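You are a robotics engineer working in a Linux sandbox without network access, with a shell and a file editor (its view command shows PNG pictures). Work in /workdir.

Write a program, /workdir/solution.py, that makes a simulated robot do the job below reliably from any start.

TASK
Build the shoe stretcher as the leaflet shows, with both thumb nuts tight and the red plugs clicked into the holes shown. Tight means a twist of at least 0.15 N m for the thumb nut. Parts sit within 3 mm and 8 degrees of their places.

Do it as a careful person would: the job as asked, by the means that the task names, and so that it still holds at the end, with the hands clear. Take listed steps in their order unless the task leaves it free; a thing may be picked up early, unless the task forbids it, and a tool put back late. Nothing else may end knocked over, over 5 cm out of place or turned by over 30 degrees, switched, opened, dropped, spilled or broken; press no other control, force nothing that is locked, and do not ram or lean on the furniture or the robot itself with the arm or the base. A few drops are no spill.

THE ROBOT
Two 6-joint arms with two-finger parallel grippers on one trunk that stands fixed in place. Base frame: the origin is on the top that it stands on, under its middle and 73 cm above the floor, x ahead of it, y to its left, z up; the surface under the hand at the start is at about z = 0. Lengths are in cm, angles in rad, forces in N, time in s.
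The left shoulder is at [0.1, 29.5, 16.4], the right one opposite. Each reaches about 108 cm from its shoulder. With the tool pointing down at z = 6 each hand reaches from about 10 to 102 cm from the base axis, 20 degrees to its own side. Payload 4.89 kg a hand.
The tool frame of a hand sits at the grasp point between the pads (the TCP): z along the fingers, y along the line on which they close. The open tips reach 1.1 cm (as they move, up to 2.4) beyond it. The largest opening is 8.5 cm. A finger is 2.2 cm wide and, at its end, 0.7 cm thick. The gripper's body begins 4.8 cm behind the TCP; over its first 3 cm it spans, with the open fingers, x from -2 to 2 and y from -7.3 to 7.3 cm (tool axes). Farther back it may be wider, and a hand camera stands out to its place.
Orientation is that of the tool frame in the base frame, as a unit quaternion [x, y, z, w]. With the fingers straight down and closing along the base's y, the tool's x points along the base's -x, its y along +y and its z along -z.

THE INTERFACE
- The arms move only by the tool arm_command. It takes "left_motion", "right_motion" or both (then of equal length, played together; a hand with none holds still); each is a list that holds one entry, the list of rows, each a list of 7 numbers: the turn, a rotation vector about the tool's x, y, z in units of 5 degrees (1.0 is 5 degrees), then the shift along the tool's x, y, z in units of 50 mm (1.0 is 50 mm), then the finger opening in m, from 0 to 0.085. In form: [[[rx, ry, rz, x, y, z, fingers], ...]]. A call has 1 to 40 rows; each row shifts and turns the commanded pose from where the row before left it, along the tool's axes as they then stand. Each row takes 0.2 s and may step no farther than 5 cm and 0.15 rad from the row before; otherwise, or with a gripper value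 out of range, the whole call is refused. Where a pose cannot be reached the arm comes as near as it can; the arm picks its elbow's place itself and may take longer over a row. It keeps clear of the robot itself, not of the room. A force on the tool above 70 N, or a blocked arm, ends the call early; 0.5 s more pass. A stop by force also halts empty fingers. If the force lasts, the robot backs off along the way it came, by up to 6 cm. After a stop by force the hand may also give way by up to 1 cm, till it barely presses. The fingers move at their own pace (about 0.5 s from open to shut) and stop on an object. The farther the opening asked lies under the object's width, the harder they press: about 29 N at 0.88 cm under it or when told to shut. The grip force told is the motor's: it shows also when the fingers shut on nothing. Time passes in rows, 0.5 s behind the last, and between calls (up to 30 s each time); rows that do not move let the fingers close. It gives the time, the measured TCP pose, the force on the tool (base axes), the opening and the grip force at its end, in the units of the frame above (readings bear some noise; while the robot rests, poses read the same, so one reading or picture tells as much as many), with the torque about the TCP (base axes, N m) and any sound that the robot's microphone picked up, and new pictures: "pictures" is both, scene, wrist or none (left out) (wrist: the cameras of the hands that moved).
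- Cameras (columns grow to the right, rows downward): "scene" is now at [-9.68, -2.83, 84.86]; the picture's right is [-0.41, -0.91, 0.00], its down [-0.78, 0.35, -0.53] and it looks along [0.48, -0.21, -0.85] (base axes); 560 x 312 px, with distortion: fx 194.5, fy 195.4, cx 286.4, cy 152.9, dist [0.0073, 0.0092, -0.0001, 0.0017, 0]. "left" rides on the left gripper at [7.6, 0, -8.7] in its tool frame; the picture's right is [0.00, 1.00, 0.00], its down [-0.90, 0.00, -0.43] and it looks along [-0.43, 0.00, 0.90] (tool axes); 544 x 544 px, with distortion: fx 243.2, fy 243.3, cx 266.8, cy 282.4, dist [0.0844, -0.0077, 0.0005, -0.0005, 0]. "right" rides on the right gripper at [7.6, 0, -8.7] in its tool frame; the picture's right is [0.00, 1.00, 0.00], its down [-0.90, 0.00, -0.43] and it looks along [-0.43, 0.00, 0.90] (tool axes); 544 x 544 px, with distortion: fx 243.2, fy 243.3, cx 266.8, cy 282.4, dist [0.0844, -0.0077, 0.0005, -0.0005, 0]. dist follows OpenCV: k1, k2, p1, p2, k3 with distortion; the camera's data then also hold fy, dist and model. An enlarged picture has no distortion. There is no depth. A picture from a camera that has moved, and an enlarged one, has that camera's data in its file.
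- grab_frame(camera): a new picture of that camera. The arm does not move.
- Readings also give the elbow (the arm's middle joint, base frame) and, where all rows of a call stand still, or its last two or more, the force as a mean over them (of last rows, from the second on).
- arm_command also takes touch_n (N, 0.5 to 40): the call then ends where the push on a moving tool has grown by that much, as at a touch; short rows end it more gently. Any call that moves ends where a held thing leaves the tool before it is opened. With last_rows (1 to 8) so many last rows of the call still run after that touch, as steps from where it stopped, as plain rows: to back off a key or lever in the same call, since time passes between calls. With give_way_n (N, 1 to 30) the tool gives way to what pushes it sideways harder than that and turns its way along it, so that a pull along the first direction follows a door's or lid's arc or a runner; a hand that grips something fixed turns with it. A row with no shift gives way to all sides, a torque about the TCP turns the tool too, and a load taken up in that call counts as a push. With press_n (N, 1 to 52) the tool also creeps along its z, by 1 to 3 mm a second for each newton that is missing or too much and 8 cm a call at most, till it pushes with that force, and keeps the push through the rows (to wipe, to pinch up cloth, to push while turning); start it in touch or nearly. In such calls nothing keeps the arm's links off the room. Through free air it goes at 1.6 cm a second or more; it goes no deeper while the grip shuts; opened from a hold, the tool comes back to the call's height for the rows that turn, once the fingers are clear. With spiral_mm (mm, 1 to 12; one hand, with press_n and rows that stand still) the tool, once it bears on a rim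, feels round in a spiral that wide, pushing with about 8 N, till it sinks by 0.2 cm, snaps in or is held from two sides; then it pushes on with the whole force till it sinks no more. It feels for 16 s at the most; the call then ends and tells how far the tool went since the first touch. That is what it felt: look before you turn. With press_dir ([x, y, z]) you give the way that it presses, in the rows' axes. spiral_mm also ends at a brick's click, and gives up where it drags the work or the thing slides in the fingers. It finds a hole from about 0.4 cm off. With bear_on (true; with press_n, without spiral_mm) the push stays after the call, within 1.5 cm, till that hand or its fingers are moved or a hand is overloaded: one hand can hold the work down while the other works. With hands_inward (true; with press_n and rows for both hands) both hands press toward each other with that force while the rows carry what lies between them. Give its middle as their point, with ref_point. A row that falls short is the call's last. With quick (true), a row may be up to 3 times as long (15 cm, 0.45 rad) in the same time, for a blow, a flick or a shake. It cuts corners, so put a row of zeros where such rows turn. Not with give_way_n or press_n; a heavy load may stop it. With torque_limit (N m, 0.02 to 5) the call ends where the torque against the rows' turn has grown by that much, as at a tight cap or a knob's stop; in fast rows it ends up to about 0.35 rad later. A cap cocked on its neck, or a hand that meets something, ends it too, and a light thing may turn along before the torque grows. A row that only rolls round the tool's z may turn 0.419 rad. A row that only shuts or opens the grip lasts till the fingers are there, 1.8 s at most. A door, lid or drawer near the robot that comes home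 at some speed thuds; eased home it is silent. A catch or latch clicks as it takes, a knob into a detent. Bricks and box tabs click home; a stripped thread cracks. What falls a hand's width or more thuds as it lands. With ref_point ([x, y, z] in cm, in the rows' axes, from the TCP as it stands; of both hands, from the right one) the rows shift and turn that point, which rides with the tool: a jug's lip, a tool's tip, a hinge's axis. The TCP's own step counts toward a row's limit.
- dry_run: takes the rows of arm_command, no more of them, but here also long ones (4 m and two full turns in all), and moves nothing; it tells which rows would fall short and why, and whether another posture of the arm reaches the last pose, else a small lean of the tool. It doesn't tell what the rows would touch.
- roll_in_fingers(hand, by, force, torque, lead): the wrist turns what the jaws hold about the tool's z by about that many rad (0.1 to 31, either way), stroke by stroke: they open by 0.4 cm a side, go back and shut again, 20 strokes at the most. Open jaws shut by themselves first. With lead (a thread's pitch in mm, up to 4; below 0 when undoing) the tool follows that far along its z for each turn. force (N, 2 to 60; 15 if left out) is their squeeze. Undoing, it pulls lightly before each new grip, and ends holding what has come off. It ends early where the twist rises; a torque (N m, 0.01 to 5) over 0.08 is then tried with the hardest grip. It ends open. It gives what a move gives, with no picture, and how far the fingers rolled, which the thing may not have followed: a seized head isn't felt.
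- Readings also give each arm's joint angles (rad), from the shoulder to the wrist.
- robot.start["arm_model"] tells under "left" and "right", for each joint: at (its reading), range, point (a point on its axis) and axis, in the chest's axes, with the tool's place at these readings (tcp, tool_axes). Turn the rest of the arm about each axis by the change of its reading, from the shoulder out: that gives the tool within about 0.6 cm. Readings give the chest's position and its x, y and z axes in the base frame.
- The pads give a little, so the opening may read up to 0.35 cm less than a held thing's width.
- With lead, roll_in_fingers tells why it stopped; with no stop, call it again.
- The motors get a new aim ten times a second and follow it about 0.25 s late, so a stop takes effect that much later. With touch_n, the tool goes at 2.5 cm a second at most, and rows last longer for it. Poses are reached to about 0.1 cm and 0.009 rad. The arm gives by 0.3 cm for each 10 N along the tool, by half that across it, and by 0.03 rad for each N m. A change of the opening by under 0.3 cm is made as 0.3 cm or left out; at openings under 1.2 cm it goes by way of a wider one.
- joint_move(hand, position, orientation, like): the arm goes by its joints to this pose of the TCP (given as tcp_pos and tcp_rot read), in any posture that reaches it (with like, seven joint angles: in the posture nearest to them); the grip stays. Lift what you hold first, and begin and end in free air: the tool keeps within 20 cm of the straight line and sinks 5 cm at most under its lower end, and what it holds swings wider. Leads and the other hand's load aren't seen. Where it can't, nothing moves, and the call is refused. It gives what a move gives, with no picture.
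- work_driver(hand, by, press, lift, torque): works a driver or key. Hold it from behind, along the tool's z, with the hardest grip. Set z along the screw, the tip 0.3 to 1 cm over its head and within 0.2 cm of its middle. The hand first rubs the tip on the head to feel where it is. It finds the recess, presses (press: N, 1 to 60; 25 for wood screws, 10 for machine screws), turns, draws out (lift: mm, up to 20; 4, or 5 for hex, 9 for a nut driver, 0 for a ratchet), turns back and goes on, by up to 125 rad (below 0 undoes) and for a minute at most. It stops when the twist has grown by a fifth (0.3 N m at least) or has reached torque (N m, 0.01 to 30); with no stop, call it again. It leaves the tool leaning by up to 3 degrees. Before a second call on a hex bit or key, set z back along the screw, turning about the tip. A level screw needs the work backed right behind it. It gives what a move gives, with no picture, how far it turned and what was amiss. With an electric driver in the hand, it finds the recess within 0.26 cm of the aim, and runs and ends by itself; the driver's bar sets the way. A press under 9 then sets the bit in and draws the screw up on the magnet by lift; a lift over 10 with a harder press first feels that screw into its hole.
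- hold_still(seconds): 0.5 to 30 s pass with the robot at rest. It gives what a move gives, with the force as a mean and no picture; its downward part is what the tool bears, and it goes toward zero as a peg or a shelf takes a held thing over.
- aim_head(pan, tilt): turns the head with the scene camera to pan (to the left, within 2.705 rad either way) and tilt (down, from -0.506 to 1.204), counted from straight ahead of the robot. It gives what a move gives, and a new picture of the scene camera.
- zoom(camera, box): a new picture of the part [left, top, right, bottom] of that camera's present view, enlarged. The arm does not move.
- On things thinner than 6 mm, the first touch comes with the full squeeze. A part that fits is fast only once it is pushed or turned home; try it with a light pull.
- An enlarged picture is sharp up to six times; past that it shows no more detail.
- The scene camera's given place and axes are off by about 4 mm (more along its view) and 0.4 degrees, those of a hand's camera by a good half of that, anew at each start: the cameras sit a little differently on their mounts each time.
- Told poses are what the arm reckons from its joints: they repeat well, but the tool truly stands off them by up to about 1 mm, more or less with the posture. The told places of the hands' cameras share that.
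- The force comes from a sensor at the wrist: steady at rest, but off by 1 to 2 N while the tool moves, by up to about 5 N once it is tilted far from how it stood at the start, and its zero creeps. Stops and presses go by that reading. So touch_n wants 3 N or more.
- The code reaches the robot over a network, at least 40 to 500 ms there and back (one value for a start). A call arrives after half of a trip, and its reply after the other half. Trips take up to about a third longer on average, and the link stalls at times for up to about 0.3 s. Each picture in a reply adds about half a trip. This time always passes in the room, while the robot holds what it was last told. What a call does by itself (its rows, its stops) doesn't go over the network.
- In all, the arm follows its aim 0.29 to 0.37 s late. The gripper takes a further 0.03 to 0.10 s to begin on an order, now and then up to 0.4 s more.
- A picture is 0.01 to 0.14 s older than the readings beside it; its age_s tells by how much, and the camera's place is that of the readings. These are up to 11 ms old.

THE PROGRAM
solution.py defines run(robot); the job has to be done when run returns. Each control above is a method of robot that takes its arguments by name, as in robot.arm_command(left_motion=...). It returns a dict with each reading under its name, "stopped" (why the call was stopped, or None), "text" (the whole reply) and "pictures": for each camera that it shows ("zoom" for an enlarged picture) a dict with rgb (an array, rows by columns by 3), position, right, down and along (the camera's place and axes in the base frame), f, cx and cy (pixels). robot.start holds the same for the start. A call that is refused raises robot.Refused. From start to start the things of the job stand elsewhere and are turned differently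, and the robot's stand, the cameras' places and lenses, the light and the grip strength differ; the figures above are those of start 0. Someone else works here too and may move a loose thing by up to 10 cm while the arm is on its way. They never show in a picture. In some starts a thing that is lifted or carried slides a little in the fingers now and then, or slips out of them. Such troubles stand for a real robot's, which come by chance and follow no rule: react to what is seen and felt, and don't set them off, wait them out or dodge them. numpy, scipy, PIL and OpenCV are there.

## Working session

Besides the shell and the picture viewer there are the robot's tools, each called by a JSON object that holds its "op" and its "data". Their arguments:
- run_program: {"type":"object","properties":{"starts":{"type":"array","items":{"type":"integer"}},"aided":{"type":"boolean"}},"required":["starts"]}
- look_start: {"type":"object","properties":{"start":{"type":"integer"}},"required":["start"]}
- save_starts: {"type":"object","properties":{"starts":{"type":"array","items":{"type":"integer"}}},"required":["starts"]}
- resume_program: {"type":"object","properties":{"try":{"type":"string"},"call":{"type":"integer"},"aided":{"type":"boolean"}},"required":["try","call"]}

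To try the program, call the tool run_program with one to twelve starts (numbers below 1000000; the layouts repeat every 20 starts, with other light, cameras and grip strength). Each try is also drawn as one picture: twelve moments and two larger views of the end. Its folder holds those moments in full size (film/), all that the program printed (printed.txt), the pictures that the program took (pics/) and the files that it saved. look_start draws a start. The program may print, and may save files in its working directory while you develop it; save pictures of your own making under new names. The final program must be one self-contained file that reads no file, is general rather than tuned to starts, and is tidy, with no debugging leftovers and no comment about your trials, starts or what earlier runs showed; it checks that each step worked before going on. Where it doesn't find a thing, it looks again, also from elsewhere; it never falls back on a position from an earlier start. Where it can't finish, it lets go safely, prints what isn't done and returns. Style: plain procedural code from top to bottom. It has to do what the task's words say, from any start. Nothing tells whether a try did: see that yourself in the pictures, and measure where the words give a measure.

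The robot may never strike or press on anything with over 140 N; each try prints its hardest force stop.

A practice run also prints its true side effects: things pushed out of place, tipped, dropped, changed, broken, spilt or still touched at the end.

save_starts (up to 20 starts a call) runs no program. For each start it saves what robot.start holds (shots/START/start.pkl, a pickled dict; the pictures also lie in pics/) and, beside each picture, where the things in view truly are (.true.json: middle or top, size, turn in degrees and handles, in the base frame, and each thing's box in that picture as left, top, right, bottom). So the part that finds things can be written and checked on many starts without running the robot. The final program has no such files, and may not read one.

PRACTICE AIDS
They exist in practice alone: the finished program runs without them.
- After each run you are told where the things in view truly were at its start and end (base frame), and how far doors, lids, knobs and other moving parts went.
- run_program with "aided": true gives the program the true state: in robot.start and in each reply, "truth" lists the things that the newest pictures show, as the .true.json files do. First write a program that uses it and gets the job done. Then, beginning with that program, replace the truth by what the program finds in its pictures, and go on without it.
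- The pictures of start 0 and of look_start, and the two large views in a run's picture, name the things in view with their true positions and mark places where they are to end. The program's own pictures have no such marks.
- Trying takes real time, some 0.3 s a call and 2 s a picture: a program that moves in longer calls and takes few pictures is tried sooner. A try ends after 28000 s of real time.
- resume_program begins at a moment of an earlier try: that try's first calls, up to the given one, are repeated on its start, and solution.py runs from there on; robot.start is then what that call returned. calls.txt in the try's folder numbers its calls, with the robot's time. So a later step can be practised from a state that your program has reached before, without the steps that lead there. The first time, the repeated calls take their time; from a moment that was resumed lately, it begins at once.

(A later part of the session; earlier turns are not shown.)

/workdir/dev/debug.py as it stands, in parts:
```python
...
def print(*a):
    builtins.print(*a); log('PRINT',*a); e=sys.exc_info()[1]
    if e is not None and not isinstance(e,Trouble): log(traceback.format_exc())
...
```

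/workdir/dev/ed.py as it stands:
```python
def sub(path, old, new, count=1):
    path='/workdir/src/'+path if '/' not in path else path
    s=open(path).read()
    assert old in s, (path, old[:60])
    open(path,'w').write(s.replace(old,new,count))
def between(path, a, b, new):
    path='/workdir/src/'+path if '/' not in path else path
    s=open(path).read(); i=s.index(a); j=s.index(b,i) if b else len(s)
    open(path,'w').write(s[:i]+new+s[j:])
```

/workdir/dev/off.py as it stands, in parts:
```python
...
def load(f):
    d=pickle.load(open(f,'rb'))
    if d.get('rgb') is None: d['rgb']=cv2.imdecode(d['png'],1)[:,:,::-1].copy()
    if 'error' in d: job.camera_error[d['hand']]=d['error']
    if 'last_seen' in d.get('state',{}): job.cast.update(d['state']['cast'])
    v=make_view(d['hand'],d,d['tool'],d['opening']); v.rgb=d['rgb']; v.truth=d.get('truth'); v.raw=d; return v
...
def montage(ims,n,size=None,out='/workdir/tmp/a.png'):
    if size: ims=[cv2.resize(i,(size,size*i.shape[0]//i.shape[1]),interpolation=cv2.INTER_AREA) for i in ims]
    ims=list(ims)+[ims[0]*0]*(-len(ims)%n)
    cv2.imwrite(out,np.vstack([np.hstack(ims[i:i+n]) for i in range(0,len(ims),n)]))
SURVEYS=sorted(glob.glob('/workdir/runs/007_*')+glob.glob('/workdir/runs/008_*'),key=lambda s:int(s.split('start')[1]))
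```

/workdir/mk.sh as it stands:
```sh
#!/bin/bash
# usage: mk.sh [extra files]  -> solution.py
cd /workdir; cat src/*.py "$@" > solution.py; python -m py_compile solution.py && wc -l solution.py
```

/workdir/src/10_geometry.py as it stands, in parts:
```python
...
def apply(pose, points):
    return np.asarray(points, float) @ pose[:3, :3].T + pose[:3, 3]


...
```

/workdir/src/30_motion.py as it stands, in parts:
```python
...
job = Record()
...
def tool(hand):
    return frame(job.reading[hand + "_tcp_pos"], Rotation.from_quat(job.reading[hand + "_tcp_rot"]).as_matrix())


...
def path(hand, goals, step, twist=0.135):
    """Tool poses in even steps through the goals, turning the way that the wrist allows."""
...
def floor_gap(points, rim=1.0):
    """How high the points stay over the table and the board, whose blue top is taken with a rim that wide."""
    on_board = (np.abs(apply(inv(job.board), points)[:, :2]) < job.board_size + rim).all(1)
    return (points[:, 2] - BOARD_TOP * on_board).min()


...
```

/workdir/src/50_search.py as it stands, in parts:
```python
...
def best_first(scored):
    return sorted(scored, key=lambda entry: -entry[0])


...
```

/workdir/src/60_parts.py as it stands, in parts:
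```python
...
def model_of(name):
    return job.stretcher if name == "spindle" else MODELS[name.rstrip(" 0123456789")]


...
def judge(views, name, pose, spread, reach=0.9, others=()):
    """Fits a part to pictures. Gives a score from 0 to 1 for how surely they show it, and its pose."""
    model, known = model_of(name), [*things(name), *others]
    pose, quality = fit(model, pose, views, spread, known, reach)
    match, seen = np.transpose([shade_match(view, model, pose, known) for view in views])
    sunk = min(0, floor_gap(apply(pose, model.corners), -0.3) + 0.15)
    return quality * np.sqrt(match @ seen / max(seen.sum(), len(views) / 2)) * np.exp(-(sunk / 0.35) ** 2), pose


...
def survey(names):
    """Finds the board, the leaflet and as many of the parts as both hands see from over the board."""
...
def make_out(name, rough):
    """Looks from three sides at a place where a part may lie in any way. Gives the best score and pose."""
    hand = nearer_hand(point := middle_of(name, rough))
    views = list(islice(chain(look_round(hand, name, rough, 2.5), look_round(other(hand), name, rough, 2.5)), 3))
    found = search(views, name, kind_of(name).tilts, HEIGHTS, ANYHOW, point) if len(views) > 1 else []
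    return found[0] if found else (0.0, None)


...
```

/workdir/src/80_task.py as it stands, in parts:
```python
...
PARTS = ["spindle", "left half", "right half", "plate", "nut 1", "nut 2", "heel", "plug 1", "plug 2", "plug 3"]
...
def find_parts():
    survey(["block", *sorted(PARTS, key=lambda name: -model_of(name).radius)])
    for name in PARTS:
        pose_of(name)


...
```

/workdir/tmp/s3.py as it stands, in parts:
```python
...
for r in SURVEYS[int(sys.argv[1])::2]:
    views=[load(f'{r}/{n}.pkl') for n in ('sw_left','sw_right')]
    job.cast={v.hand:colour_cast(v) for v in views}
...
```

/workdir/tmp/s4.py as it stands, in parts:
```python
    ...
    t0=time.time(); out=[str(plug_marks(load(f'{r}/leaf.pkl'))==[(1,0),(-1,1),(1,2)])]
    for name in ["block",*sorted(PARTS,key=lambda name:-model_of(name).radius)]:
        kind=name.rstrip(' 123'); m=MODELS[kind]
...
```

```bash
cd /workdir && cat > tmp/v1.py <<'EOF'
exec(open('/workdir/dev/off.py').read())
PAL=np.array([(255,100,0),(40,110,180),(0,220,255),(160,160,160),(0,0,255)],np.float32)
def shade_img(v): return np.uint8(np.einsum('shw,sc->hwc',v.shades,PAL))
ims=[]
for s in (9,19,12):
    r=[x for x in SURVEYS if x.endswith(f'start{s}')][0]; job.cast={}
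    for n in ('sv_left','sv_right'):
        v=load(f'{r}/{n}.pkl'); ims+= [v.rgb[:,:,::-1],shade_img(v)]; print(s,n,v.tool[:3,3],job.cast)
    v=load(f'{r}/sw_left.pkl'); print(v.tool[:3,3])
montage(ims,4,400)
EOF
python tmp/v1.py
```

```text
9 sv_left [34.   26.99 31.92] {'left': np.float32(-0.11735535)}
9 sv_right [ 33.99 -26.99  31.96] {'left': np.float32(-0.11735535), 'right': np.float32(-0.097756684)}
[42.06 27.   29.92]
19 sv_left [33.99 26.98 31.94] {'left': np.float32(-0.030577838)}
19 sv_right [ 33.99 -27.04  31.99] {'left': np.float32(-0.030577838), 'right': np.float32(-0.021962643)}
[42.01 27.06 29.98]
12 sv_left [33.92 26.87 31.96] {'left': np.float32(0.021617085)}
12 sv_right [ 33.95 -27.06  31.93] {'left': np.float32(0.021617085), 'right': np.float32(0.032144904)}
[41.97 26.96 29.96]
```

View /workdir/tmp/a.png

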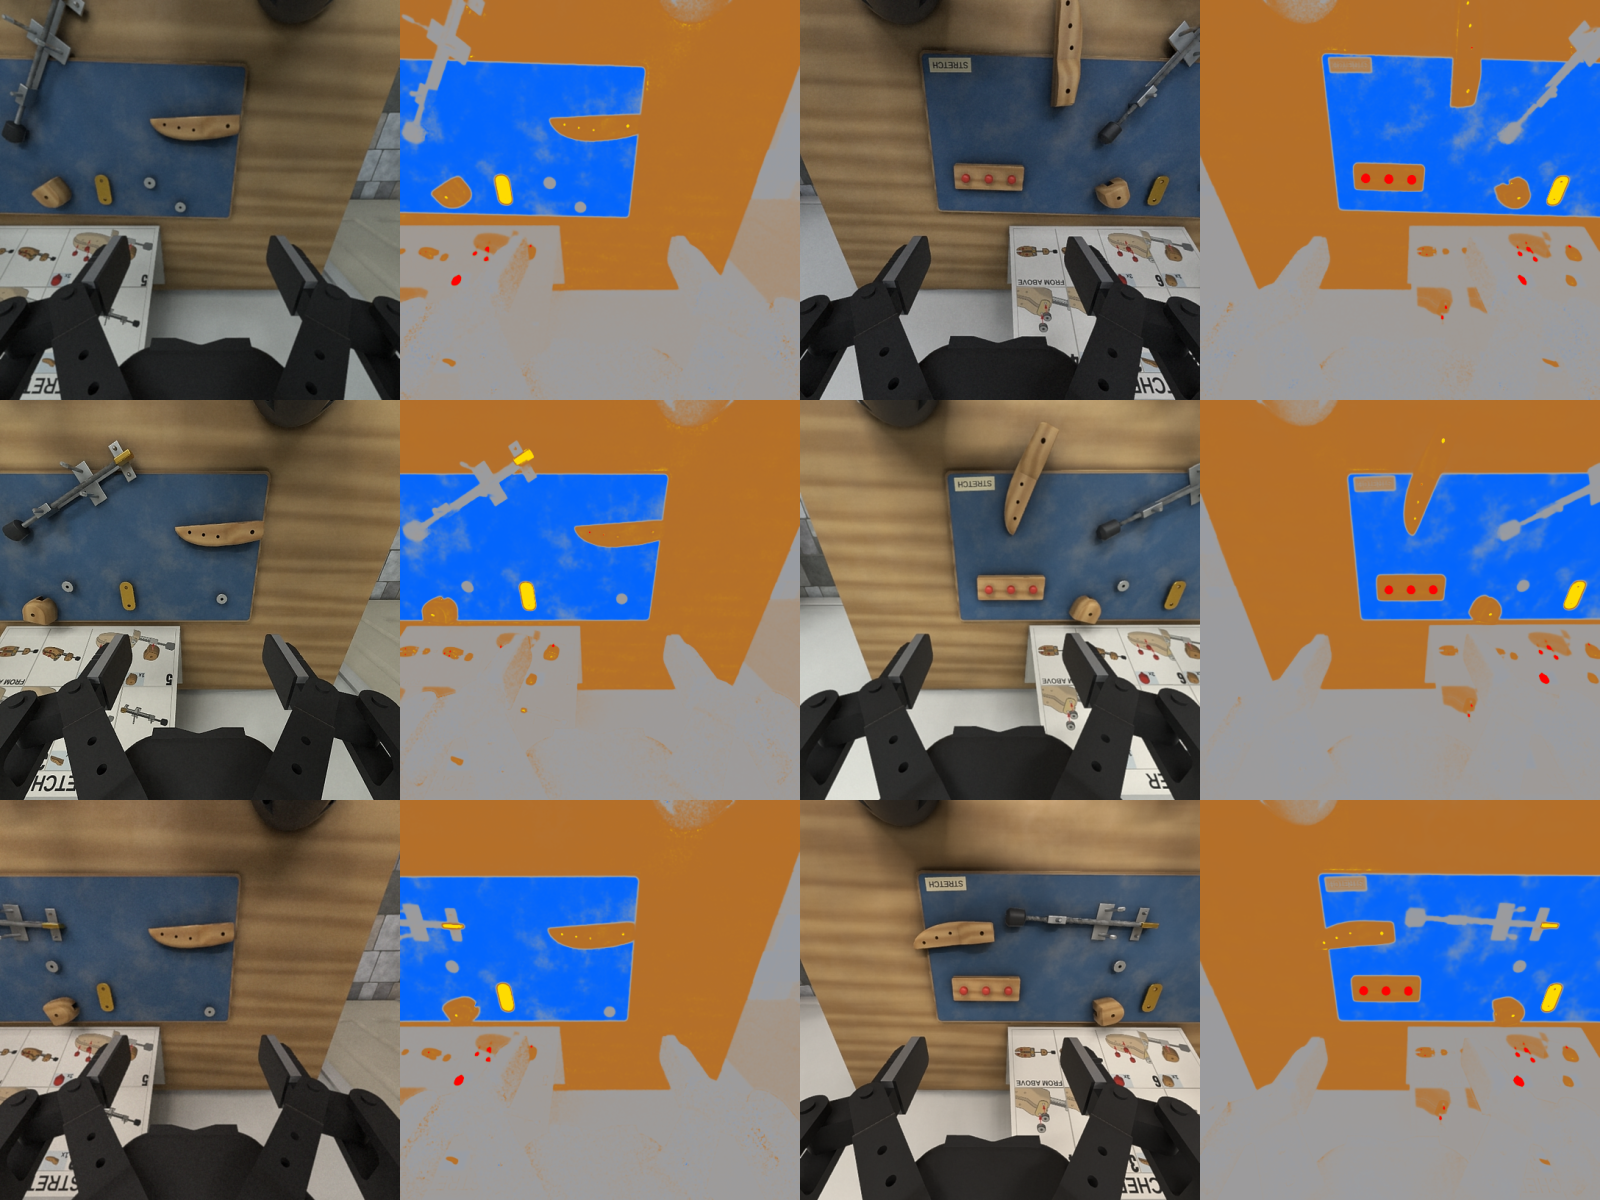

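```bash
cd /workdir && python - <<'EOF'
import sys; sys.path.insert(0,'/workdir/dev')
from ed import *
sub('80_task.py','''    survey(["block", *sorted(PARTS, key=lambda name: -model_of(name).radius)])
''','''    """The parts that are easiest to tell are searched for first, as each one found is left out after that."""
    survey(["plug 1", "plug 2", "plug 3", "spindle", "left half", "right half", "block", "heel", "plate",
            "nut 1", "nut 2"])
''')
sub('/workdir/tmp/s4.py','''["block",*sorted(PARTS,key=lambda name:-model_of(name).radius)]''','''["plug 1", "plug 2", "plug 3", "spindle", "left half", "right half", "block", "heel", "plate","nut 1", "nut 2"]''')
sub('/workdir/tmp/s4.py',"('sv_left','sv_right')","('sw_left','sw_right')")
EOF
(OMP_NUM_THREADS=1 python tmp/s4.py 0 > tmp/o0.txt 2>&1 & OMP_NUM_THREADS=1 python tmp/s4.py 1 > tmp/o1.txt 2>&1; wait); cat tmp/o0.txt tmp/o1.txt
```

```text
_start0 [14. 37.] True plug .83<.00> plug .79<.00> plug .69<.00> spind .53<.09> left  .59<.24> right .50<.22> block .79<.00> heel .59<.42> plate .59<.28> nut .62<.26> nut .48<.26> 4.7
_start2 [15. 37.] True plug .74<.00> plug .72<.00> plug .70<.00> spind .48<.20> left  .61<.22> right .52<.18> block .74<.00> heel .45<.35> plate .63<.30> nut .47<.33> nut .51<.33> 4.7
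_start4 [14. 37.] True plug .86<.00> plug .86<.00> plug .85<.00> spind .56<.13> left  .60<.29> right .59<.23> block .90<.00> heel .61<.34> plate .60<.29> nut .68<.30> nut .49<.30> 4.9
_start6 [15. 37.] True plug .78<.00> plug .76<.00> plug .76<.00> spind .46<.17> left  .54<.29> right .62<.23> block .91<.00> heel .61<.50> plate .60<.23> nut .71<.30> nut .55<.30> 4.9
_start9 [15. 37.] True plug .90<.00> plug .85<.00> plug .81<.00> spind .52<.13> left  .56<.21> right .52<.20> block .91<.00> heel .66<.40> plate .65<.32> nut .67<.25> nut .63<.25> 4.8
start11 [14. 38.] True plug .86<.00> plug .79<.00> plug .78<.00> spind .49<.15> left  .64<.26> right .60<.22> block .90<.00> heel .59<.46> plate .64<.30> nut .55<.32> nut .52<.32> 4.9
start13 [14. 37.] True plug .87<.00> plug .86<.00> plug .79<.00> spind .49<.13> left  .53<.27> right .53<.24> block .85<.00> heel .66<.40> plate .70<.15> nut .67<.37> nut .53<.37> 4.6
start15 [14. 37.] True plug .81<.00> plug .78<.00> plug .76<.00> spind .35<.14> left  .62<.22> right .48<.21> block .73<.00> heel .66<.40> plate .70<.26> nut .49<.40> nut .45<.40> 4.7
start17 [14. 37.] True plug .75<.00> plug .70<.00> plug .69<.00> spind .41<.13> left  .56<.24> right .60<.23> block .84<.00> heel .49<.43> plate .65<.30> nut .47<.29> nut .29!!(25.4)<.29> 4.4
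start19 [14. 37.] True plug .84<.00> plug .83<.00> plug .82<.00> spind .42<.12> left  .50<.24> right .47<.23> block .75<.00> heel .56<.40> plate .74<.37> nut .55<.33> nut .50<.33> 4.6
art1021 [14. 37.] True plug .83<.00> plug .82<.00> plug .81<.00> spind .53<.17> left  .66<.29> right .62<.22> block .91<.00> heel .65<.45> plate .71<.14> nut .64<.36> nut .61<.36> 4.4
_start1 [14. 37.] True plug .82<.00> plug .80<.00> plug .65<.00> spind .39<.15> left  .63<.25> right .55<.20> block .78<.00> heel .58<.43> plate .67<.24> nut .62<.28> nut .59<.28> 4.6
_start3 [14. 37.] True plug .76<.00> plug .65<.00> plug .64<.00> spind .51<.19> left  .28<.23> right .23<.21> block .87<.00> heel .62<.43> plate .64<.26> nut .62<.31> nut .51<.31> 4.7
_start5 [14. 37.] True plug .88<.00> plug .79<.00> plug .69<.00> spind .16<.14> left  .60<.25> right .62<.22> block .84<.00> heel .61<.37> plate .60<.28> nut .71<.24> nut .47<.24> 4.4
_start7 [14. 37.] True plug .88<.00> plug .78<.00> plug .74<.00> spind .56<.21> left  .62<.26> right .63<.21> block .87<.00> heel .69<.47> plate .54<.28> nut .60<.25> nut .46<.25> 4.4
start10 [14. 37.] True plug .83<.00> plug .82<.00> plug .79<.00> spind .48<.18> left  .59<.26> right .61<.25> block .87<.00> heel .64<.41> plate .72<.24> nut .50<.41> nut .49<.41> 4.5
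start12 [14. 37.] True plug .85<.00> plug .81<.00> plug .79<.00> spind .51<.15> left  .60<.27> right .63<.27> block .88<.00> heel .64<.50> plate .60<.26> nut .63<.25> nut .47<.25> 4.5
start14 [14. 37.] True plug .91<.00> plug .85<.00> plug .83<.00> spind .59<.22> left  .57<.24> right .58<.21> block .78<.00> heel .48<.33> plate .60<.25> nut .58<.30> nut .50<.30> 4.2
start16 [14. 37.] True plug .88<.00> plug .87<.00> plug .82<.00> spind .50<.23> left  .62<.28> right .63<.23> block .63<.00> heel .70<.49> plate .62<.29> nut .66<.30> nut .51<.30> 4.6
start18 [14. 37.] True plug .90<.00> plug .90<.00> plug .85<.00> spind .50<.13> left  .63<.26> right .67<.25> block .89<.00> heel .66<.47> plate .74<.36> nut .59<.40> nut .53<.40> 4.6
start28 [14. 37.] True plug .84<.00> plug .81<.00> plug .75<.00> spind .49<.17> left  .47<.27> right .63<.27> block .76<.00> heel .68<.39> plate .62<.30> nut .63<.27> nut .58<.27> 4.7
art5042 [14. 37.] True plug .83<.00> plug .79<.00> plug .75<.00> spind .48<.16> left  .65<.26> right .58<.17> block .73<.00> heel .55<.40> plate .64<.28> nut .53<.26> nut .49<.26> 4.3
```

```bash
cd /workdir && cat > tmp/v1.py <<'EOF'
exec(open('/workdir/dev/off.py').read())
PAL=np.array([(255,100,0),(40,110,180),(0,220,255),(160,160,160),(0,0,255)],np.float32)
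def shade_img(v): return np.uint8(np.einsum('shw,sc->hwc',v.shades,PAL))
ims=[]
for s in (3,5):
    r=[x for x in SURVEYS if x.endswith(f'start{s}')][0]; job.cast={}
    for n in ('sw_left','sw_right'):
        v=load(f'{r}/{n}.pkl'); ims+= [v.rgb[:,:,::-1],shade_img(v)]; print(s,n,v.tool[:3,3],job.cast)
montage(ims,4,400)
EOF
python tmp/v1.py
```

```text
3 sw_left [42.   26.96 29.98] {'left': np.float32(0.08495784)}
3 sw_right [ 42.   -26.99  29.94] {'left': np.float32(0.08495784), 'right': np.float32(0.14195666)}
5 sw_left [42.01 26.99 29.94] {'left': np.float32(-0.024527669)}
5 sw_right [ 42.03 -27.06  29.95] {'left': np.float32(-0.024527669), 'right': np.float32(-0.05528027)}
```

View /workdir/tmp/a.png

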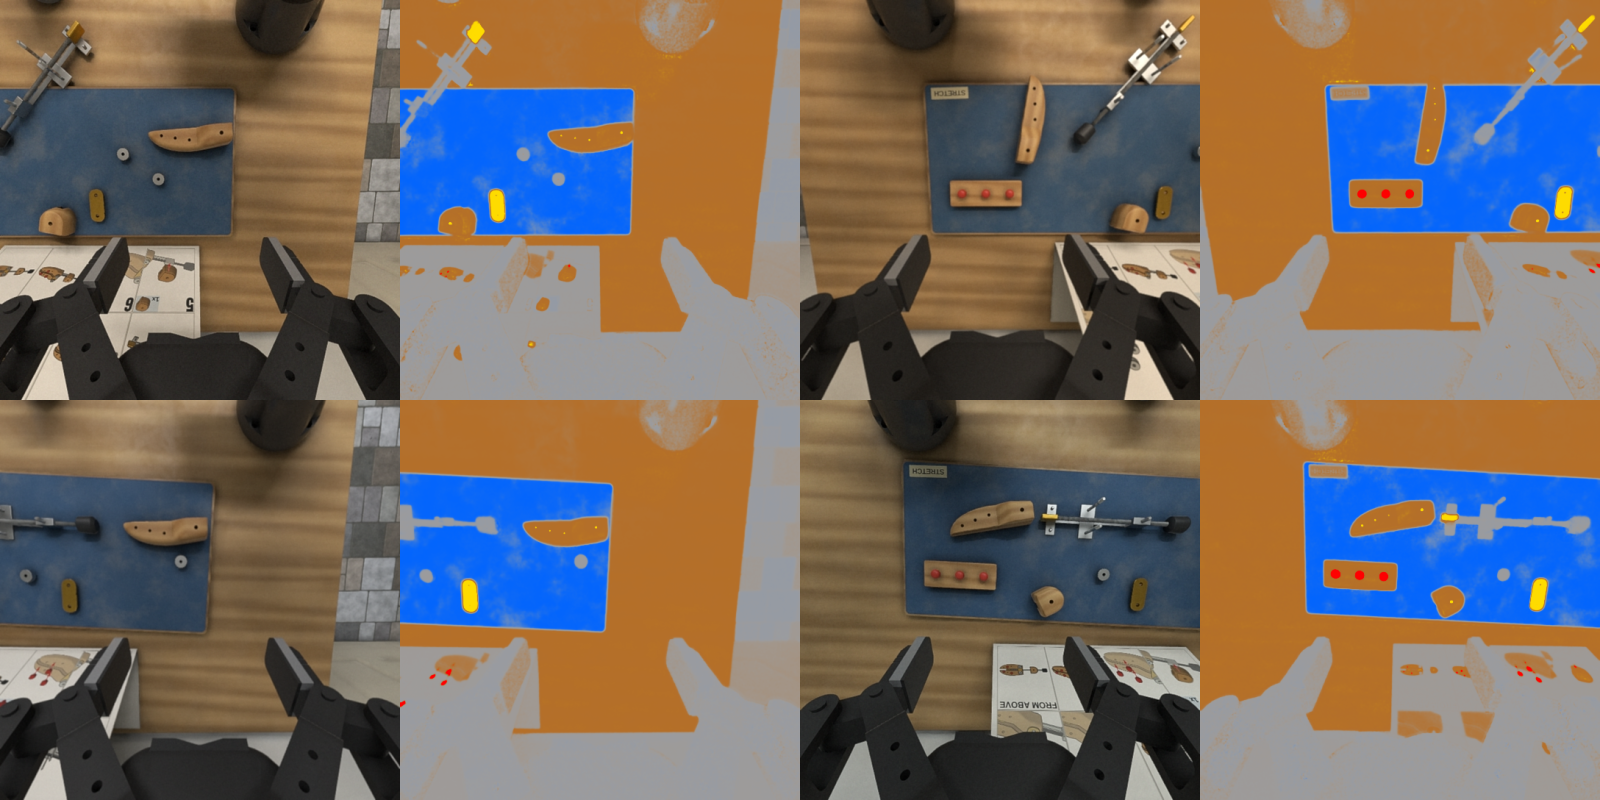

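```bash
cd /workdir && python - <<'EOF'
import sys; sys.path.insert(0,'/workdir/dev')
from ed import *
sub('60_parts.py','''    sunk = min(0, floor_gap(apply(pose, model.corners), -0.3) + 0.15)
    return quality * np.sqrt(match @ seen / max(seen.sum(), len(views) / 2)) * np.exp(-(sunk / 0.35) ** 2), pose
''','''    return quality * np.sqrt(match @ seen / max(seen.sum(), len(views) / 2)), pose
''')
sub('60_parts.py','''    return found[0] if found else (0.0, None)
''','''    sunk = [min(0, floor_gap(apply(pose, model_of(name).corners), -0.3) + 0.15) for _, pose in found]
    return best_first([(0.0, None), *((score * np.exp(-(depth / 0.35) ** 2), pose)
                                      for depth, (score, pose) in zip(sunk, found))])[0]
''')
EOF
(OMP_NUM_THREADS=1 python tmp/s4.py 0 > tmp/o0.txt 2>&1 & OMP_NUM_THREADS=1 python tmp/s4.py 1 > tmp/o1.txt 2>&1; wait); cat tmp/o0.txt tmp/o1.txt | cut -c1-8,68-200
```

```text
_start0 ind .53<.13> left  .59<.24> right .50<.22> block .79<.00> heel .59<.42> plate .59<.28> nut .62<.26> nut .48<.26> 4.2
_start2 ind .48<.20> left  .61<.23> right .52<.25> block .74<.00> heel .45<.35> plate .63<.30> nut .48<.33> nut .47<.33> 4.2
_start4 ind .60<.15> left  .60<.29> right .59<.23> block .90<.00> heel .65<.34> plate .60<.29> nut .68<.30> nut .49<.30> 4.4
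_start6 ind .46<.20> left  .54<.29> right .62<.23> block .91<.00> heel .61<.50> plate .60<.23> nut .71<.30> nut .55<.30> 4.5
_start9 ind .52<.13> left  .56<.21> right .52<.20> block .91<.00> heel .66<.40> plate .65<.32> nut .67<.25> nut .63<.25> 4.5
start11 ind .53<.15> left  .64<.27> right .60<.22> block .90<.00> heel .59<.46> plate .64<.30> nut .55<.32> nut .53<.32> 4.5
start13 ind .50<.13> left  .59<.27> right .53<.24> block .85<.00> heel .66<.40> plate .70<.15> nut .67<.37> nut .53<.37> 4.2
start15 ind .55<.25> left  .66<.22> right .48<.21> block .87<.00> heel .68<.40> plate .70<.26> nut .49<.40> nut .45<.40> 4.3
start17 ind .53<.15> left  .56<.24> right .60<.23> block .84<.00> heel .49<.43> plate .65<.30> nut .47<.29> nut .29!!(25.4)<.29> 3.9
start19 ind .53<.14> left  .67<.24> right .50<.23> block .85<.00> heel .56<.40> plate .74<.37> nut .55<.33> nut .50<.33> 4.3
art1021 ind .53<.18> left  .66<.29> right .62<.22> block .91<.00> heel .65<.45> plate .71<.14> nut .64<.36> nut .63<.36> 4.4
_start1 ind .53<.15> left  .66<.25> right .55<.20> block .78<.00> heel .63<.44> plate .67<.24> nut .62<.28> nut .60<.28> 4.3
_start3 ind .52<.19> left  .61<.26> right .55<.21> block .87<.00> heel .62<.45> plate .64<.26> nut .62<.31> nut .52<.31> 4.4
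_start5 ind .57<.23> left  .60<.25> right .63<.22> block .87<.00> heel .61<.39> plate .60<.28> nut .71<.24> nut .47<.24> 4.2
_start7 ind .56<.21> left  .62<.26> right .63<.22> block .87<.00> heel .69<.47> plate .54<.28> nut .60<.25> nut .46<.25> 4.1
start10 ind .48<.18> left  .59<.26> right .61<.25> block .87<.00> heel .64<.41> plate .72<.24> nut .51<.41> nut .50<.41> 4.3
start12 ind .55<.15> left  .60<.27> right .63<.27> block .88<.00> heel .65<.50> plate .60<.26> nut .63<.25> nut .47<.25> 4.2
start14 ind .59<.22> left  .57<.27> right .58<.21> block .78<.00> heel .48<.33> plate .60<.25> nut .58<.30> nut .50<.30> 4.0
start16 ind .50<.25> left  .62<.30> right .63<.23> block .89<.00> heel .70<.49> plate .62<.29> nut .66<.30> nut .51<.30> 4.5
start18 ind .50<.13> left  .63<.26> right .67<.26> block .89<.00> heel .66<.47> plate .74<.36> nut .62<.40> nut .54<.40> 4.3
start28 ind .50<.21> left  .60<.27> right .63<.27> block .76<.00> heel .70<.39> plate .62<.30> nut .63<.27> nut .58<.27> 4.4
art5042 ind .51<.16> left  .65<.26> right .58<.25> block .78<.00> heel .55<.40> plate .64<.28> nut .53<.26> nut .49<.26> 3.9
```

```bash
cd /workdir && ./mk.sh dev/debug.py
```

```text
1771 solution.py
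```

{"op": "run_program", "data": {"starts": [221,224,225,226,229,230,231,237], "aided": true}}

```text
start 221: the program ran to its end; ended at 1703 s after 1281 calls; force stops 0; side effects: none; picture: runs/015_start221/film.png
truly, at the start (base frame, cm): stretcher spindle middle [21.6, 5.7, 4.0], turned -116.0 degrees; left wooden toe half middle [27.8, 33.0, 3.1], turned -85.0 degrees; right wooden toe half middle [25.7, -16.8, 3.1], turned -7.0 degrees; brass hinge plate middle [40.7, 14.3, 1.9], turned -89.0 degrees; wooden heel block middle [41.7, 4.8, 3.1], turned 104.0 degrees; thumb nut middle [37.8, 21.0, 1.7], turned -22.0 degrees; stretcher leaflet middle [61.1, 1.9, 13.3], turned -89.0 degrees; drilled plug block middle [39.1, -21.8, 1.9], turned -89.0 degrees
truly, at the end (base frame, cm): stretcher spindle middle [29.5, 6.0, 4.0], turned -89.0 degrees; left wooden toe half middle [32.2, -4.3, 3.5], turned -89.0 degrees; right wooden toe half middle [27.2, -4.4, 3.5], turned -89.0 degrees; brass hinge plate middle [29.6, 1.5, 5.7], turned -89.0 degrees; wooden heel block middle [34.1, 7.6, 3.6], turned -11.0 degrees; thumb nut middle [27.5, 1.5, 6.6], turned -75.0 degrees; thumb nut middle [31.7, 1.5, 6.6], turned 108.0 degrees; red bunion plug middle [39.1, -17.2, 3.0], turned -89.0 degrees; red bunion plug middle [39.1, -21.7, 3.0], turned -89.0 degrees; red bunion plug middle [39.2, -26.3, 3.0], turned -89.0 degrees; drilled plug block middle [39.1, -21.7, 1.9], turned -89.0 degrees
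fit_heel: the heel is not in the fingers
fit_heel: neither hand can take the heel
fit_heel: neither hand can take the heel
fit_heel: neither hand can take the heel
fit_heel: neither hand can take the heel
fit_heel: neither hand can take the heel
fit_heel: neither hand can take the heel
fit_heel: neither hand can take the heel
Stopped, as fit_heel failed again and again. Not fitted: heel, plug 1, plug 2, plug 3.

start 224: the program ran to its end; ended at 1500 s after 831 calls; force stops 0; side effects: none; picture: runs/015_start224/film.png
truly, at the start (base frame, cm): stretcher spindle middle [29.0, -5.5, 4.0], turned -90.0 degrees; left wooden toe half middle [29.8, 20.9, 3.1], turned -86.0 degrees; right wooden toe half middle [31.2, -45.7, 3.1], turned -66.0 degrees; brass hinge plate middle [42.5, 2.0, 1.9], turned -90.0 degrees; wooden heel block middle [43.4, -14.6, 3.1], turned -63.0 degrees; thumb nut middle [35.1, -5.2, 1.7], turned -165.0 degrees; thumb nut middle [36.2, 26.4, 1.7], turned -54.0 degrees; red bunion plug middle [40.5, -29.4, 3.0], turned -90.0 degrees; red bunion plug middle [40.5, -34.0, 3.0], turned -90.0 degrees; red bunion plug middle [40.5, -38.6, 3.0], turned -90.0 degrees; stretcher leaflet middle [60.5, -8.0, 13.3], turned -90.0 degrees; blue work board middle [34.5, -8.0, 0.9], turned -90.0 degrees; drilled plug block middle [40.5, -34.0, 1.9], turned -90.0 degrees
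truly, at the end (base frame, cm): stretcher spindle middle [28.7, -5.6, 4.0], turned -90.0 degrees; left wooden toe half middle [31.2, -15.9, 3.5], turned -90.0 degrees; right wooden toe half middle [26.2, -15.9, 3.5], turned -90.0 degrees; brass hinge plate middle [28.6, -10.1, 5.7], turned -90.0 degrees; wooden heel block middle [28.7, -0.7, 3.5], turned -90.0 degrees; thumb nut middle [26.6, -10.1, 6.6], turned 165.0 degrees; thumb nut middle [30.8, -10.1, 6.6], turned 60.0 degrees; red bunion plug middle [30.3, -21.0, 4.2], turned -61.0 degrees; red bunion plug middle [26.6, -18.5, 4.2], turned -56.0 degrees; red bunion plug middle [31.3, -15.9, 4.2], turned -50.0 degrees; drilled plug block middle [40.5, -33.9, 1.9], turned -90.0 degrees
fit_nut: the nut 1 is not in the fingers
fit_nut: the nut 1 is not in the fingers
fit_plug: the plug 1 is not in the fingers
The stretcher is built.

start 225: the program ran to its end; ended at 3916 s after 2640 calls; force stops 0; side effects: none; picture: runs/015_start225/film.png
truly, at the start (base frame, cm): stretcher spindle middle [26.7, -5.1, 4.0], turned -93.0 degrees; left wooden toe half middle [28.9, 21.2, 3.1], turned -89.0 degrees; right wooden toe half middle [26.1, -28.5, 3.1], turned -81.0 degrees; brass hinge plate middle [40.6, 1.7, 1.9], turned -93.0 degrees; wooden heel block middle [41.6, -16.7, 3.1], turned -63.0 degrees; thumb nut middle [36.6, -6.0, 1.7], turned 90.0 degrees; thumb nut middle [34.0, 24.1, 1.7], turned 85.0 degrees; stretcher leaflet middle [61.4, -6.9, 13.3], turned -91.0 degrees; blue work board middle [32.1, -7.9, 0.9], turned -93.0 degrees; drilled plug block middle [36.8, -34.2, 1.9], turned -93.0 degrees
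truly, at the end (base frame, cm): stretcher spindle middle [30.5, 0.0, 4.0], turned -106.0 degrees; left wooden toe half middle [30.1, -10.5, 3.5], turned -106.0 degrees; right wooden toe half middle [25.3, -9.3, 3.5], turned -105.0 degrees; brass hinge plate middle [29.2, -4.3, 5.7], turned -105.0 degrees; wooden heel block middle [24.1, -29.2, 3.1], turned 45.0 degrees; thumb nut middle [27.2, -3.7, 6.6], turned 82.0 degrees; thumb nut middle [31.3, -4.9, 6.6], turned 21.0 degrees; red bunion plug middle [37.0, -29.6, 3.0], turned -93.0 degrees; red bunion plug middle [36.8, -34.1, 3.0], turned -93.0 degrees; red bunion plug middle [36.5, -38.7, 3.0], turned -93.0 degrees; drilled plug block middle [36.8, -34.1, 1.9], turned -93.0 degrees
fit_heel: the stretcher cannot be made out
fit_heel: the heel is nowhere to be seen
fit_heel: the heel is nowhere to be seen
fit_heel: the heel has moved
fit_heel: the heel is nowhere to be seen
fit_heel: the heel has moved
fit_heel: the heel is nowhere to be seen
fit_heel: the heel is nowhere to be seen
Stopped, as fit_heel failed again and again. Not fitted: heel, plug 1, plug 2, plug 3.

start 226: the program ran to its end; ended at 1005 s after 463 calls; force stops 0; side effects: none; picture: runs/015_start226/film.png
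truly, at the start (base frame, cm): stretcher spindle middle [23.6, 4.9, 4.0], turned -89.0 degrees; left wooden toe half middle [24.2, 31.3, 3.1], turned -85.0 degrees; right wooden toe half middle [20.9, -19.8, 3.1], turned 78.0 degrees; brass hinge plate middle [37.0, 12.6, 1.9], turned -89.0 degrees; wooden heel block middle [39.8, 4.6, 3.1], turned -73.0 degrees; thumb nut middle [33.7, 7.0, 1.7], turned 128.0 degrees; thumb nut middle [31.9, 26.3, 1.7], turned -4.0 degrees; red bunion plug middle [35.3, -18.8, 3.0], turned -89.0 degrees; red bunion plug middle [35.4, -23.4, 3.0], turned -89.0 degrees; red bunion plug middle [35.4, -28.0, 3.0], turned -89.0 degrees; stretcher leaflet middle [55.5, 2.0, 13.3], turned -90.0 degrees; drilled plug block middle [35.4, -23.4, 1.9], turned -89.0 degrees
truly, at the end (base frame, cm): stretcher spindle middle [26.1, 4.1, 4.0], turned -81.0 degrees; left wooden toe half middle [30.1, -5.6, 3.5], turned -81.0 degrees; right wooden toe half middle [25.2, -6.5, 3.5], turned -82.0 degrees; brass hinge plate middle [26.7, -0.3, 5.7], turned -81.0 degrees; wooden heel block middle [25.4, 8.9, 3.5], turned -82.0 degrees; thumb nut middle [24.7, -0.6, 6.6], turned 106.0 degrees; thumb nut middle [28.9, 0.0, 6.6], turned -65.0 degrees; red bunion plug middle [25.9, -9.0, 4.2], turned -80.0 degrees; red bunion plug middle [30.0, -10.8, 4.2], turned -53.0 degrees; red bunion plug middle [30.3, -5.6, 4.2], turned 8.0 degrees; drilled plug block middle [35.4, -23.4, 1.9], turned -89.0 degrees
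The stretcher is built.

start 229: the program ran to its end; ended at 3647 s after 2307 calls; force stops 1, the hardest at 70 N; side effects: none; picture: runs/015_start229/film.png
truly, at the start (base frame, cm): stretcher spindle middle [20.0, 0.7, 4.0], turned 144.0 degrees; left wooden toe half middle [29.0, 26.4, 3.1], turned -87.0 degrees; right wooden toe half middle [17.4, -15.9, 3.1], turned -177.0 degrees; brass hinge plate middle [41.2, 7.2, 1.9], turned -91.0 degrees; wooden heel block middle [41.7, -2.7, 3.1], turned -151.0 degrees; thumb nut middle [39.4, 17.3, 1.7], turned -91.0 degrees; thumb nut middle [45.0, 23.4, 1.7], turned 119.0 degrees; red bunion plug middle [38.4, -24.1, 3.0], turned -91.0 degrees; red bunion plug middle [38.2, -28.7, 3.0], turned -91.0 degrees; red bunion plug middle [38.1, -33.3, 3.0], turned -91.0 degrees; drilled plug block middle [38.2, -28.7, 1.9], turned -91.0 degrees; stretcher leaflet middle [60.5, -3.0, 13.3], turned -90.0 degrees
truly, at the end (base frame, cm): stretcher spindle middle [30.4, 0.8, 4.0], turned -86.0 degrees; left wooden toe half middle [33.7, -9.3, 3.5], turned -85.0 degrees; right wooden toe half middle [28.7, -9.6, 3.5], turned -87.0 degrees; brass hinge plate middle [30.7, -3.7, 5.7], turned -85.0 degrees; wooden heel block middle [41.5, 27.6, 3.1], turned -146.0 degrees; thumb nut middle [28.7, -3.8, 6.6], turned -115.0 degrees; thumb nut middle [32.8, -3.5, 6.6], turned 80.0 degrees; red bunion plug middle [38.4, -24.1, 3.0], turned -91.0 degrees; red bunion plug middle [38.3, -28.7, 3.0], turned -91.0 degrees; red bunion plug middle [38.1, -33.3, 3.0], turned -91.0 degrees; drilled plug block middle [38.3, -28.7, 1.9], turned -91.0 degrees
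fit_nut: the nut 1 is not in the fingers
fit_heel: the heel is not in the fingers
fit_heel: the heel has moved
fit_heel: the heel has moved
fit_heel: the heel has moved
fit_heel: the heel has moved
fit_heel: the heel has moved
fit_heel: the heel is nowhere to be seen
fit_heel: the heel has moved
Stopped, as fit_heel failed again and again. Not fitted: heel, plug 1, plug 2, plug 3.

start 230: the program ran to its end; ended at 3200 s after 1967 calls; force stops 0; side effects: none; picture: runs/015_start230/film.png
truly, at the start (base frame, cm): stretcher spindle middle [26.6, -0.6, 4.0], turned 25.0 degrees; left wooden toe half middle [29.8, 35.9, 3.1], turned -86.0 degrees; right wooden toe half middle [29.3, -23.7, 3.1], turned -114.0 degrees; brass hinge plate middle [42.5, 17.0, 1.9], turned -90.0 degrees; wooden heel block middle [45.5, -1.0, 3.1], turned -123.0 degrees; thumb nut middle [30.8, 14.8, 1.7], turned 123.0 degrees; thumb nut middle [22.8, 23.9, 1.7], turned -34.0 degrees; red bunion plug middle [40.5, -14.4, 3.0], turned -90.0 degrees; red bunion plug middle [40.5, -19.0, 3.0], turned -90.0 degrees; red bunion plug middle [40.5, -23.6, 3.0], turned -90.0 degrees; drilled plug block middle [40.5, -19.0, 1.9], turned -90.0 degrees; stretcher leaflet middle [61.7, 5.2, 13.3], turned -90.0 degrees; blue work board middle [34.5, 7.0, 0.9], turned -90.0 degrees
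truly, at the end (base frame, cm): stretcher spindle middle [25.6, 3.1, 4.0], turned -83.0 degrees; left wooden toe half middle [29.4, -6.8, 3.5], turned -83.0 degrees; right wooden toe half middle [24.5, -7.4, 3.5], turned -83.0 degrees; brass hinge plate middle [26.2, -1.4, 5.7], turned -83.0 degrees; wooden heel block middle [26.4, 42.4, 3.1], turned 171.0 degrees; thumb nut middle [28.2, -1.1, 6.6], turned 82.0 degrees; thumb nut middle [24.0, -1.6, 6.6], turned -66.0 degrees; red bunion plug middle [40.5, -14.4, 3.0], turned -90.0 degrees; red bunion plug middle [40.5, -19.0, 3.0], turned -90.0 degrees; red bunion plug middle [40.5, -23.6, 3.0], turned -90.0 degrees; drilled plug block middle [40.5, -19.0, 1.9], turned -90.0 degrees
fit_nut: the nut 1 has moved
fit_heel: the stretcher cannot be made out
fit_heel: the stretcher cannot be made out
fit_heel: the heel is not in the fingers
fit_heel: the heel is nowhere to be seen
fit_heel: the heel is nowhere to be seen
fit_heel: the heel is nowhere to be seen
fit_heel: the heel is nowhere to be seen
fit_heel: the heel is nowhere to be seen
Stopped, as fit_heel failed again and again. Not fitted: heel, plug 1, plug 2, plug 3.

start 231: the program ran to its end; ended at 3372 s after 2915 calls; force stops 0; side effects: none; picture: runs/015_start231/film.png
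truly, at the start (base frame, cm): stretcher spindle middle [28.6, 1.5, 4.0], turned -90.0 degrees; left wooden toe half middle [29.2, 27.9, 3.1], turned -86.0 degrees; right wooden toe half middle [26.8, -28.6, 3.1], turned -60.0 degrees; brass hinge plate middle [42.0, 9.1, 1.9], turned -90.0 degrees; wooden heel block middle [39.9, -2.3, 3.1], turned -33.0 degrees; thumb nut middle [35.5, 12.6, 1.7], turned -3.0 degrees; thumb nut middle [19.4, 28.2, 1.7], turned -118.0 degrees; red bunion plug middle [40.3, -22.3, 3.0], turned -90.0 degrees; red bunion plug middle [40.3, -26.9, 3.0], turned -90.0 degrees; red bunion plug middle [40.3, -31.5, 3.0], turned -90.0 degrees; stretcher leaflet middle [60.5, -3.0, 13.3], turned -90.0 degrees; drilled plug block middle [40.3, -26.9, 1.9], turned -90.0 degrees; blue work board middle [34.1, -1.0, 0.9], turned -90.0 degrees
truly, at the end (base frame, cm): stretcher spindle middle [28.4, 1.3, 4.0], turned -90.0 degrees; left wooden toe half middle [30.9, -8.9, 3.5], turned -90.0 degrees; right wooden toe half middle [25.9, -9.0, 3.5], turned -91.0 degrees; brass hinge plate middle [28.4, -3.2, 5.7], turned -90.0 degrees; wooden heel block middle [37.3, 25.0, 3.1], turned 45.0 degrees; thumb nut middle [30.5, -3.2, 6.6], turned -61.0 degrees; thumb nut middle [26.3, -3.2, 6.6], turned 27.0 degrees; red bunion plug middle [40.3, -22.3, 3.0], turned -90.0 degrees; red bunion plug middle [40.4, -26.9, 3.0], turned -90.0 degrees; red bunion plug middle [40.4, -31.5, 3.0], turned -90.0 degrees; drilled plug block middle [40.3, -26.9, 1.9], turned -90.0 degrees
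fit_half: the left half has moved
fit_heel: the stretcher cannot be made out
fit_heel: the heel does not sit in its place
fit_heel: the stretcher cannot be made out
fit_heel: the heel is nowhere to be seen
fit_heel: the heel is nowhere to be seen
fit_heel: the heel is nowhere to be seen
fit_heel: the heel is nowhere to be seen
fit_heel: the heel is nowhere to be seen
Stopped, as fit_heel failed again and again. Not fitted: heel, plug 1, plug 2, plug 3.

start 237: the program ran to its end; ended at 1616 s after 1063 calls; force stops 0; side effects: stretcher heel on the floor; picture: runs/015_start237/film.png
truly, at the start (base frame, cm): stretcher spindle middle [22.6, -14.9, 4.0], turned 95.0 degrees; left wooden toe half middle [29.8, 35.9, 3.1], turned -86.0 degrees; right wooden toe half middle [31.8, -14.0, 3.1], turned 80.0 degrees; brass hinge plate middle [42.5, 17.0, 1.9], turned -90.0 degrees; wooden heel block middle [43.6, -1.2, 3.1], turned -30.0 degrees; thumb nut middle [34.9, -1.3, 1.7], turned 180.0 degrees; thumb nut middle [18.2, 23.2, 1.0], turned 129.0 degrees; red bunion plug middle [40.5, -14.4, 3.0], turned -90.0 degrees; red bunion plug middle [40.5, -19.0, 3.0], turned -90.0 degrees; red bunion plug middle [40.5, -23.6, 3.0], turned -90.0 degrees; stretcher leaflet middle [60.7, 2.9, 13.3], turned -89.0 degrees; blue work board middle [34.5, 7.0, 0.9], turned -90.0 degrees; drilled plug block middle [40.5, -19.0, 1.9], turned -90.0 degrees
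truly, at the end (base frame, cm): stretcher spindle middle [31.9, 16.4, 4.0], turned -112.0 degrees; left wooden toe half middle [30.4, 5.9, 3.5], turned -112.0 degrees; right wooden toe half middle [25.7, 7.7, 3.5], turned -113.0 degrees; brass hinge plate middle [30.2, 12.2, 5.7], turned -112.0 degrees; wooden heel block middle [40.1, 116.6, -70.9], turned 175.0 degrees; thumb nut middle [32.1, 11.4, 6.6], turned 163.0 degrees; thumb nut middle [28.2, 13.0, 6.6], turned 102.0 degrees; red bunion plug middle [40.5, -14.4, 3.0], turned -90.0 degrees; red bunion plug middle [40.5, -19.0, 3.0], turned -90.0 degrees; drilled plug block middle [40.5, -19.0, 1.9], turned -90.0 degrees; blue work board middle [34.5, 7.0, 0.9], turned -90.0 degrees
fit_heel: the heel has moved
fit_heel: the heel has moved
fit_heel: the heel is not in the fingers
fit_heel: the right arm falls short
fit_heel: the right arm falls short
fit_heel: the right arm falls short
fit_heel: the right arm falls short
fit_heel: the right arm falls short
Stopped, as fit_heel failed again and again. Not fitted: heel, plug 1, plug 2, plug 3.
```

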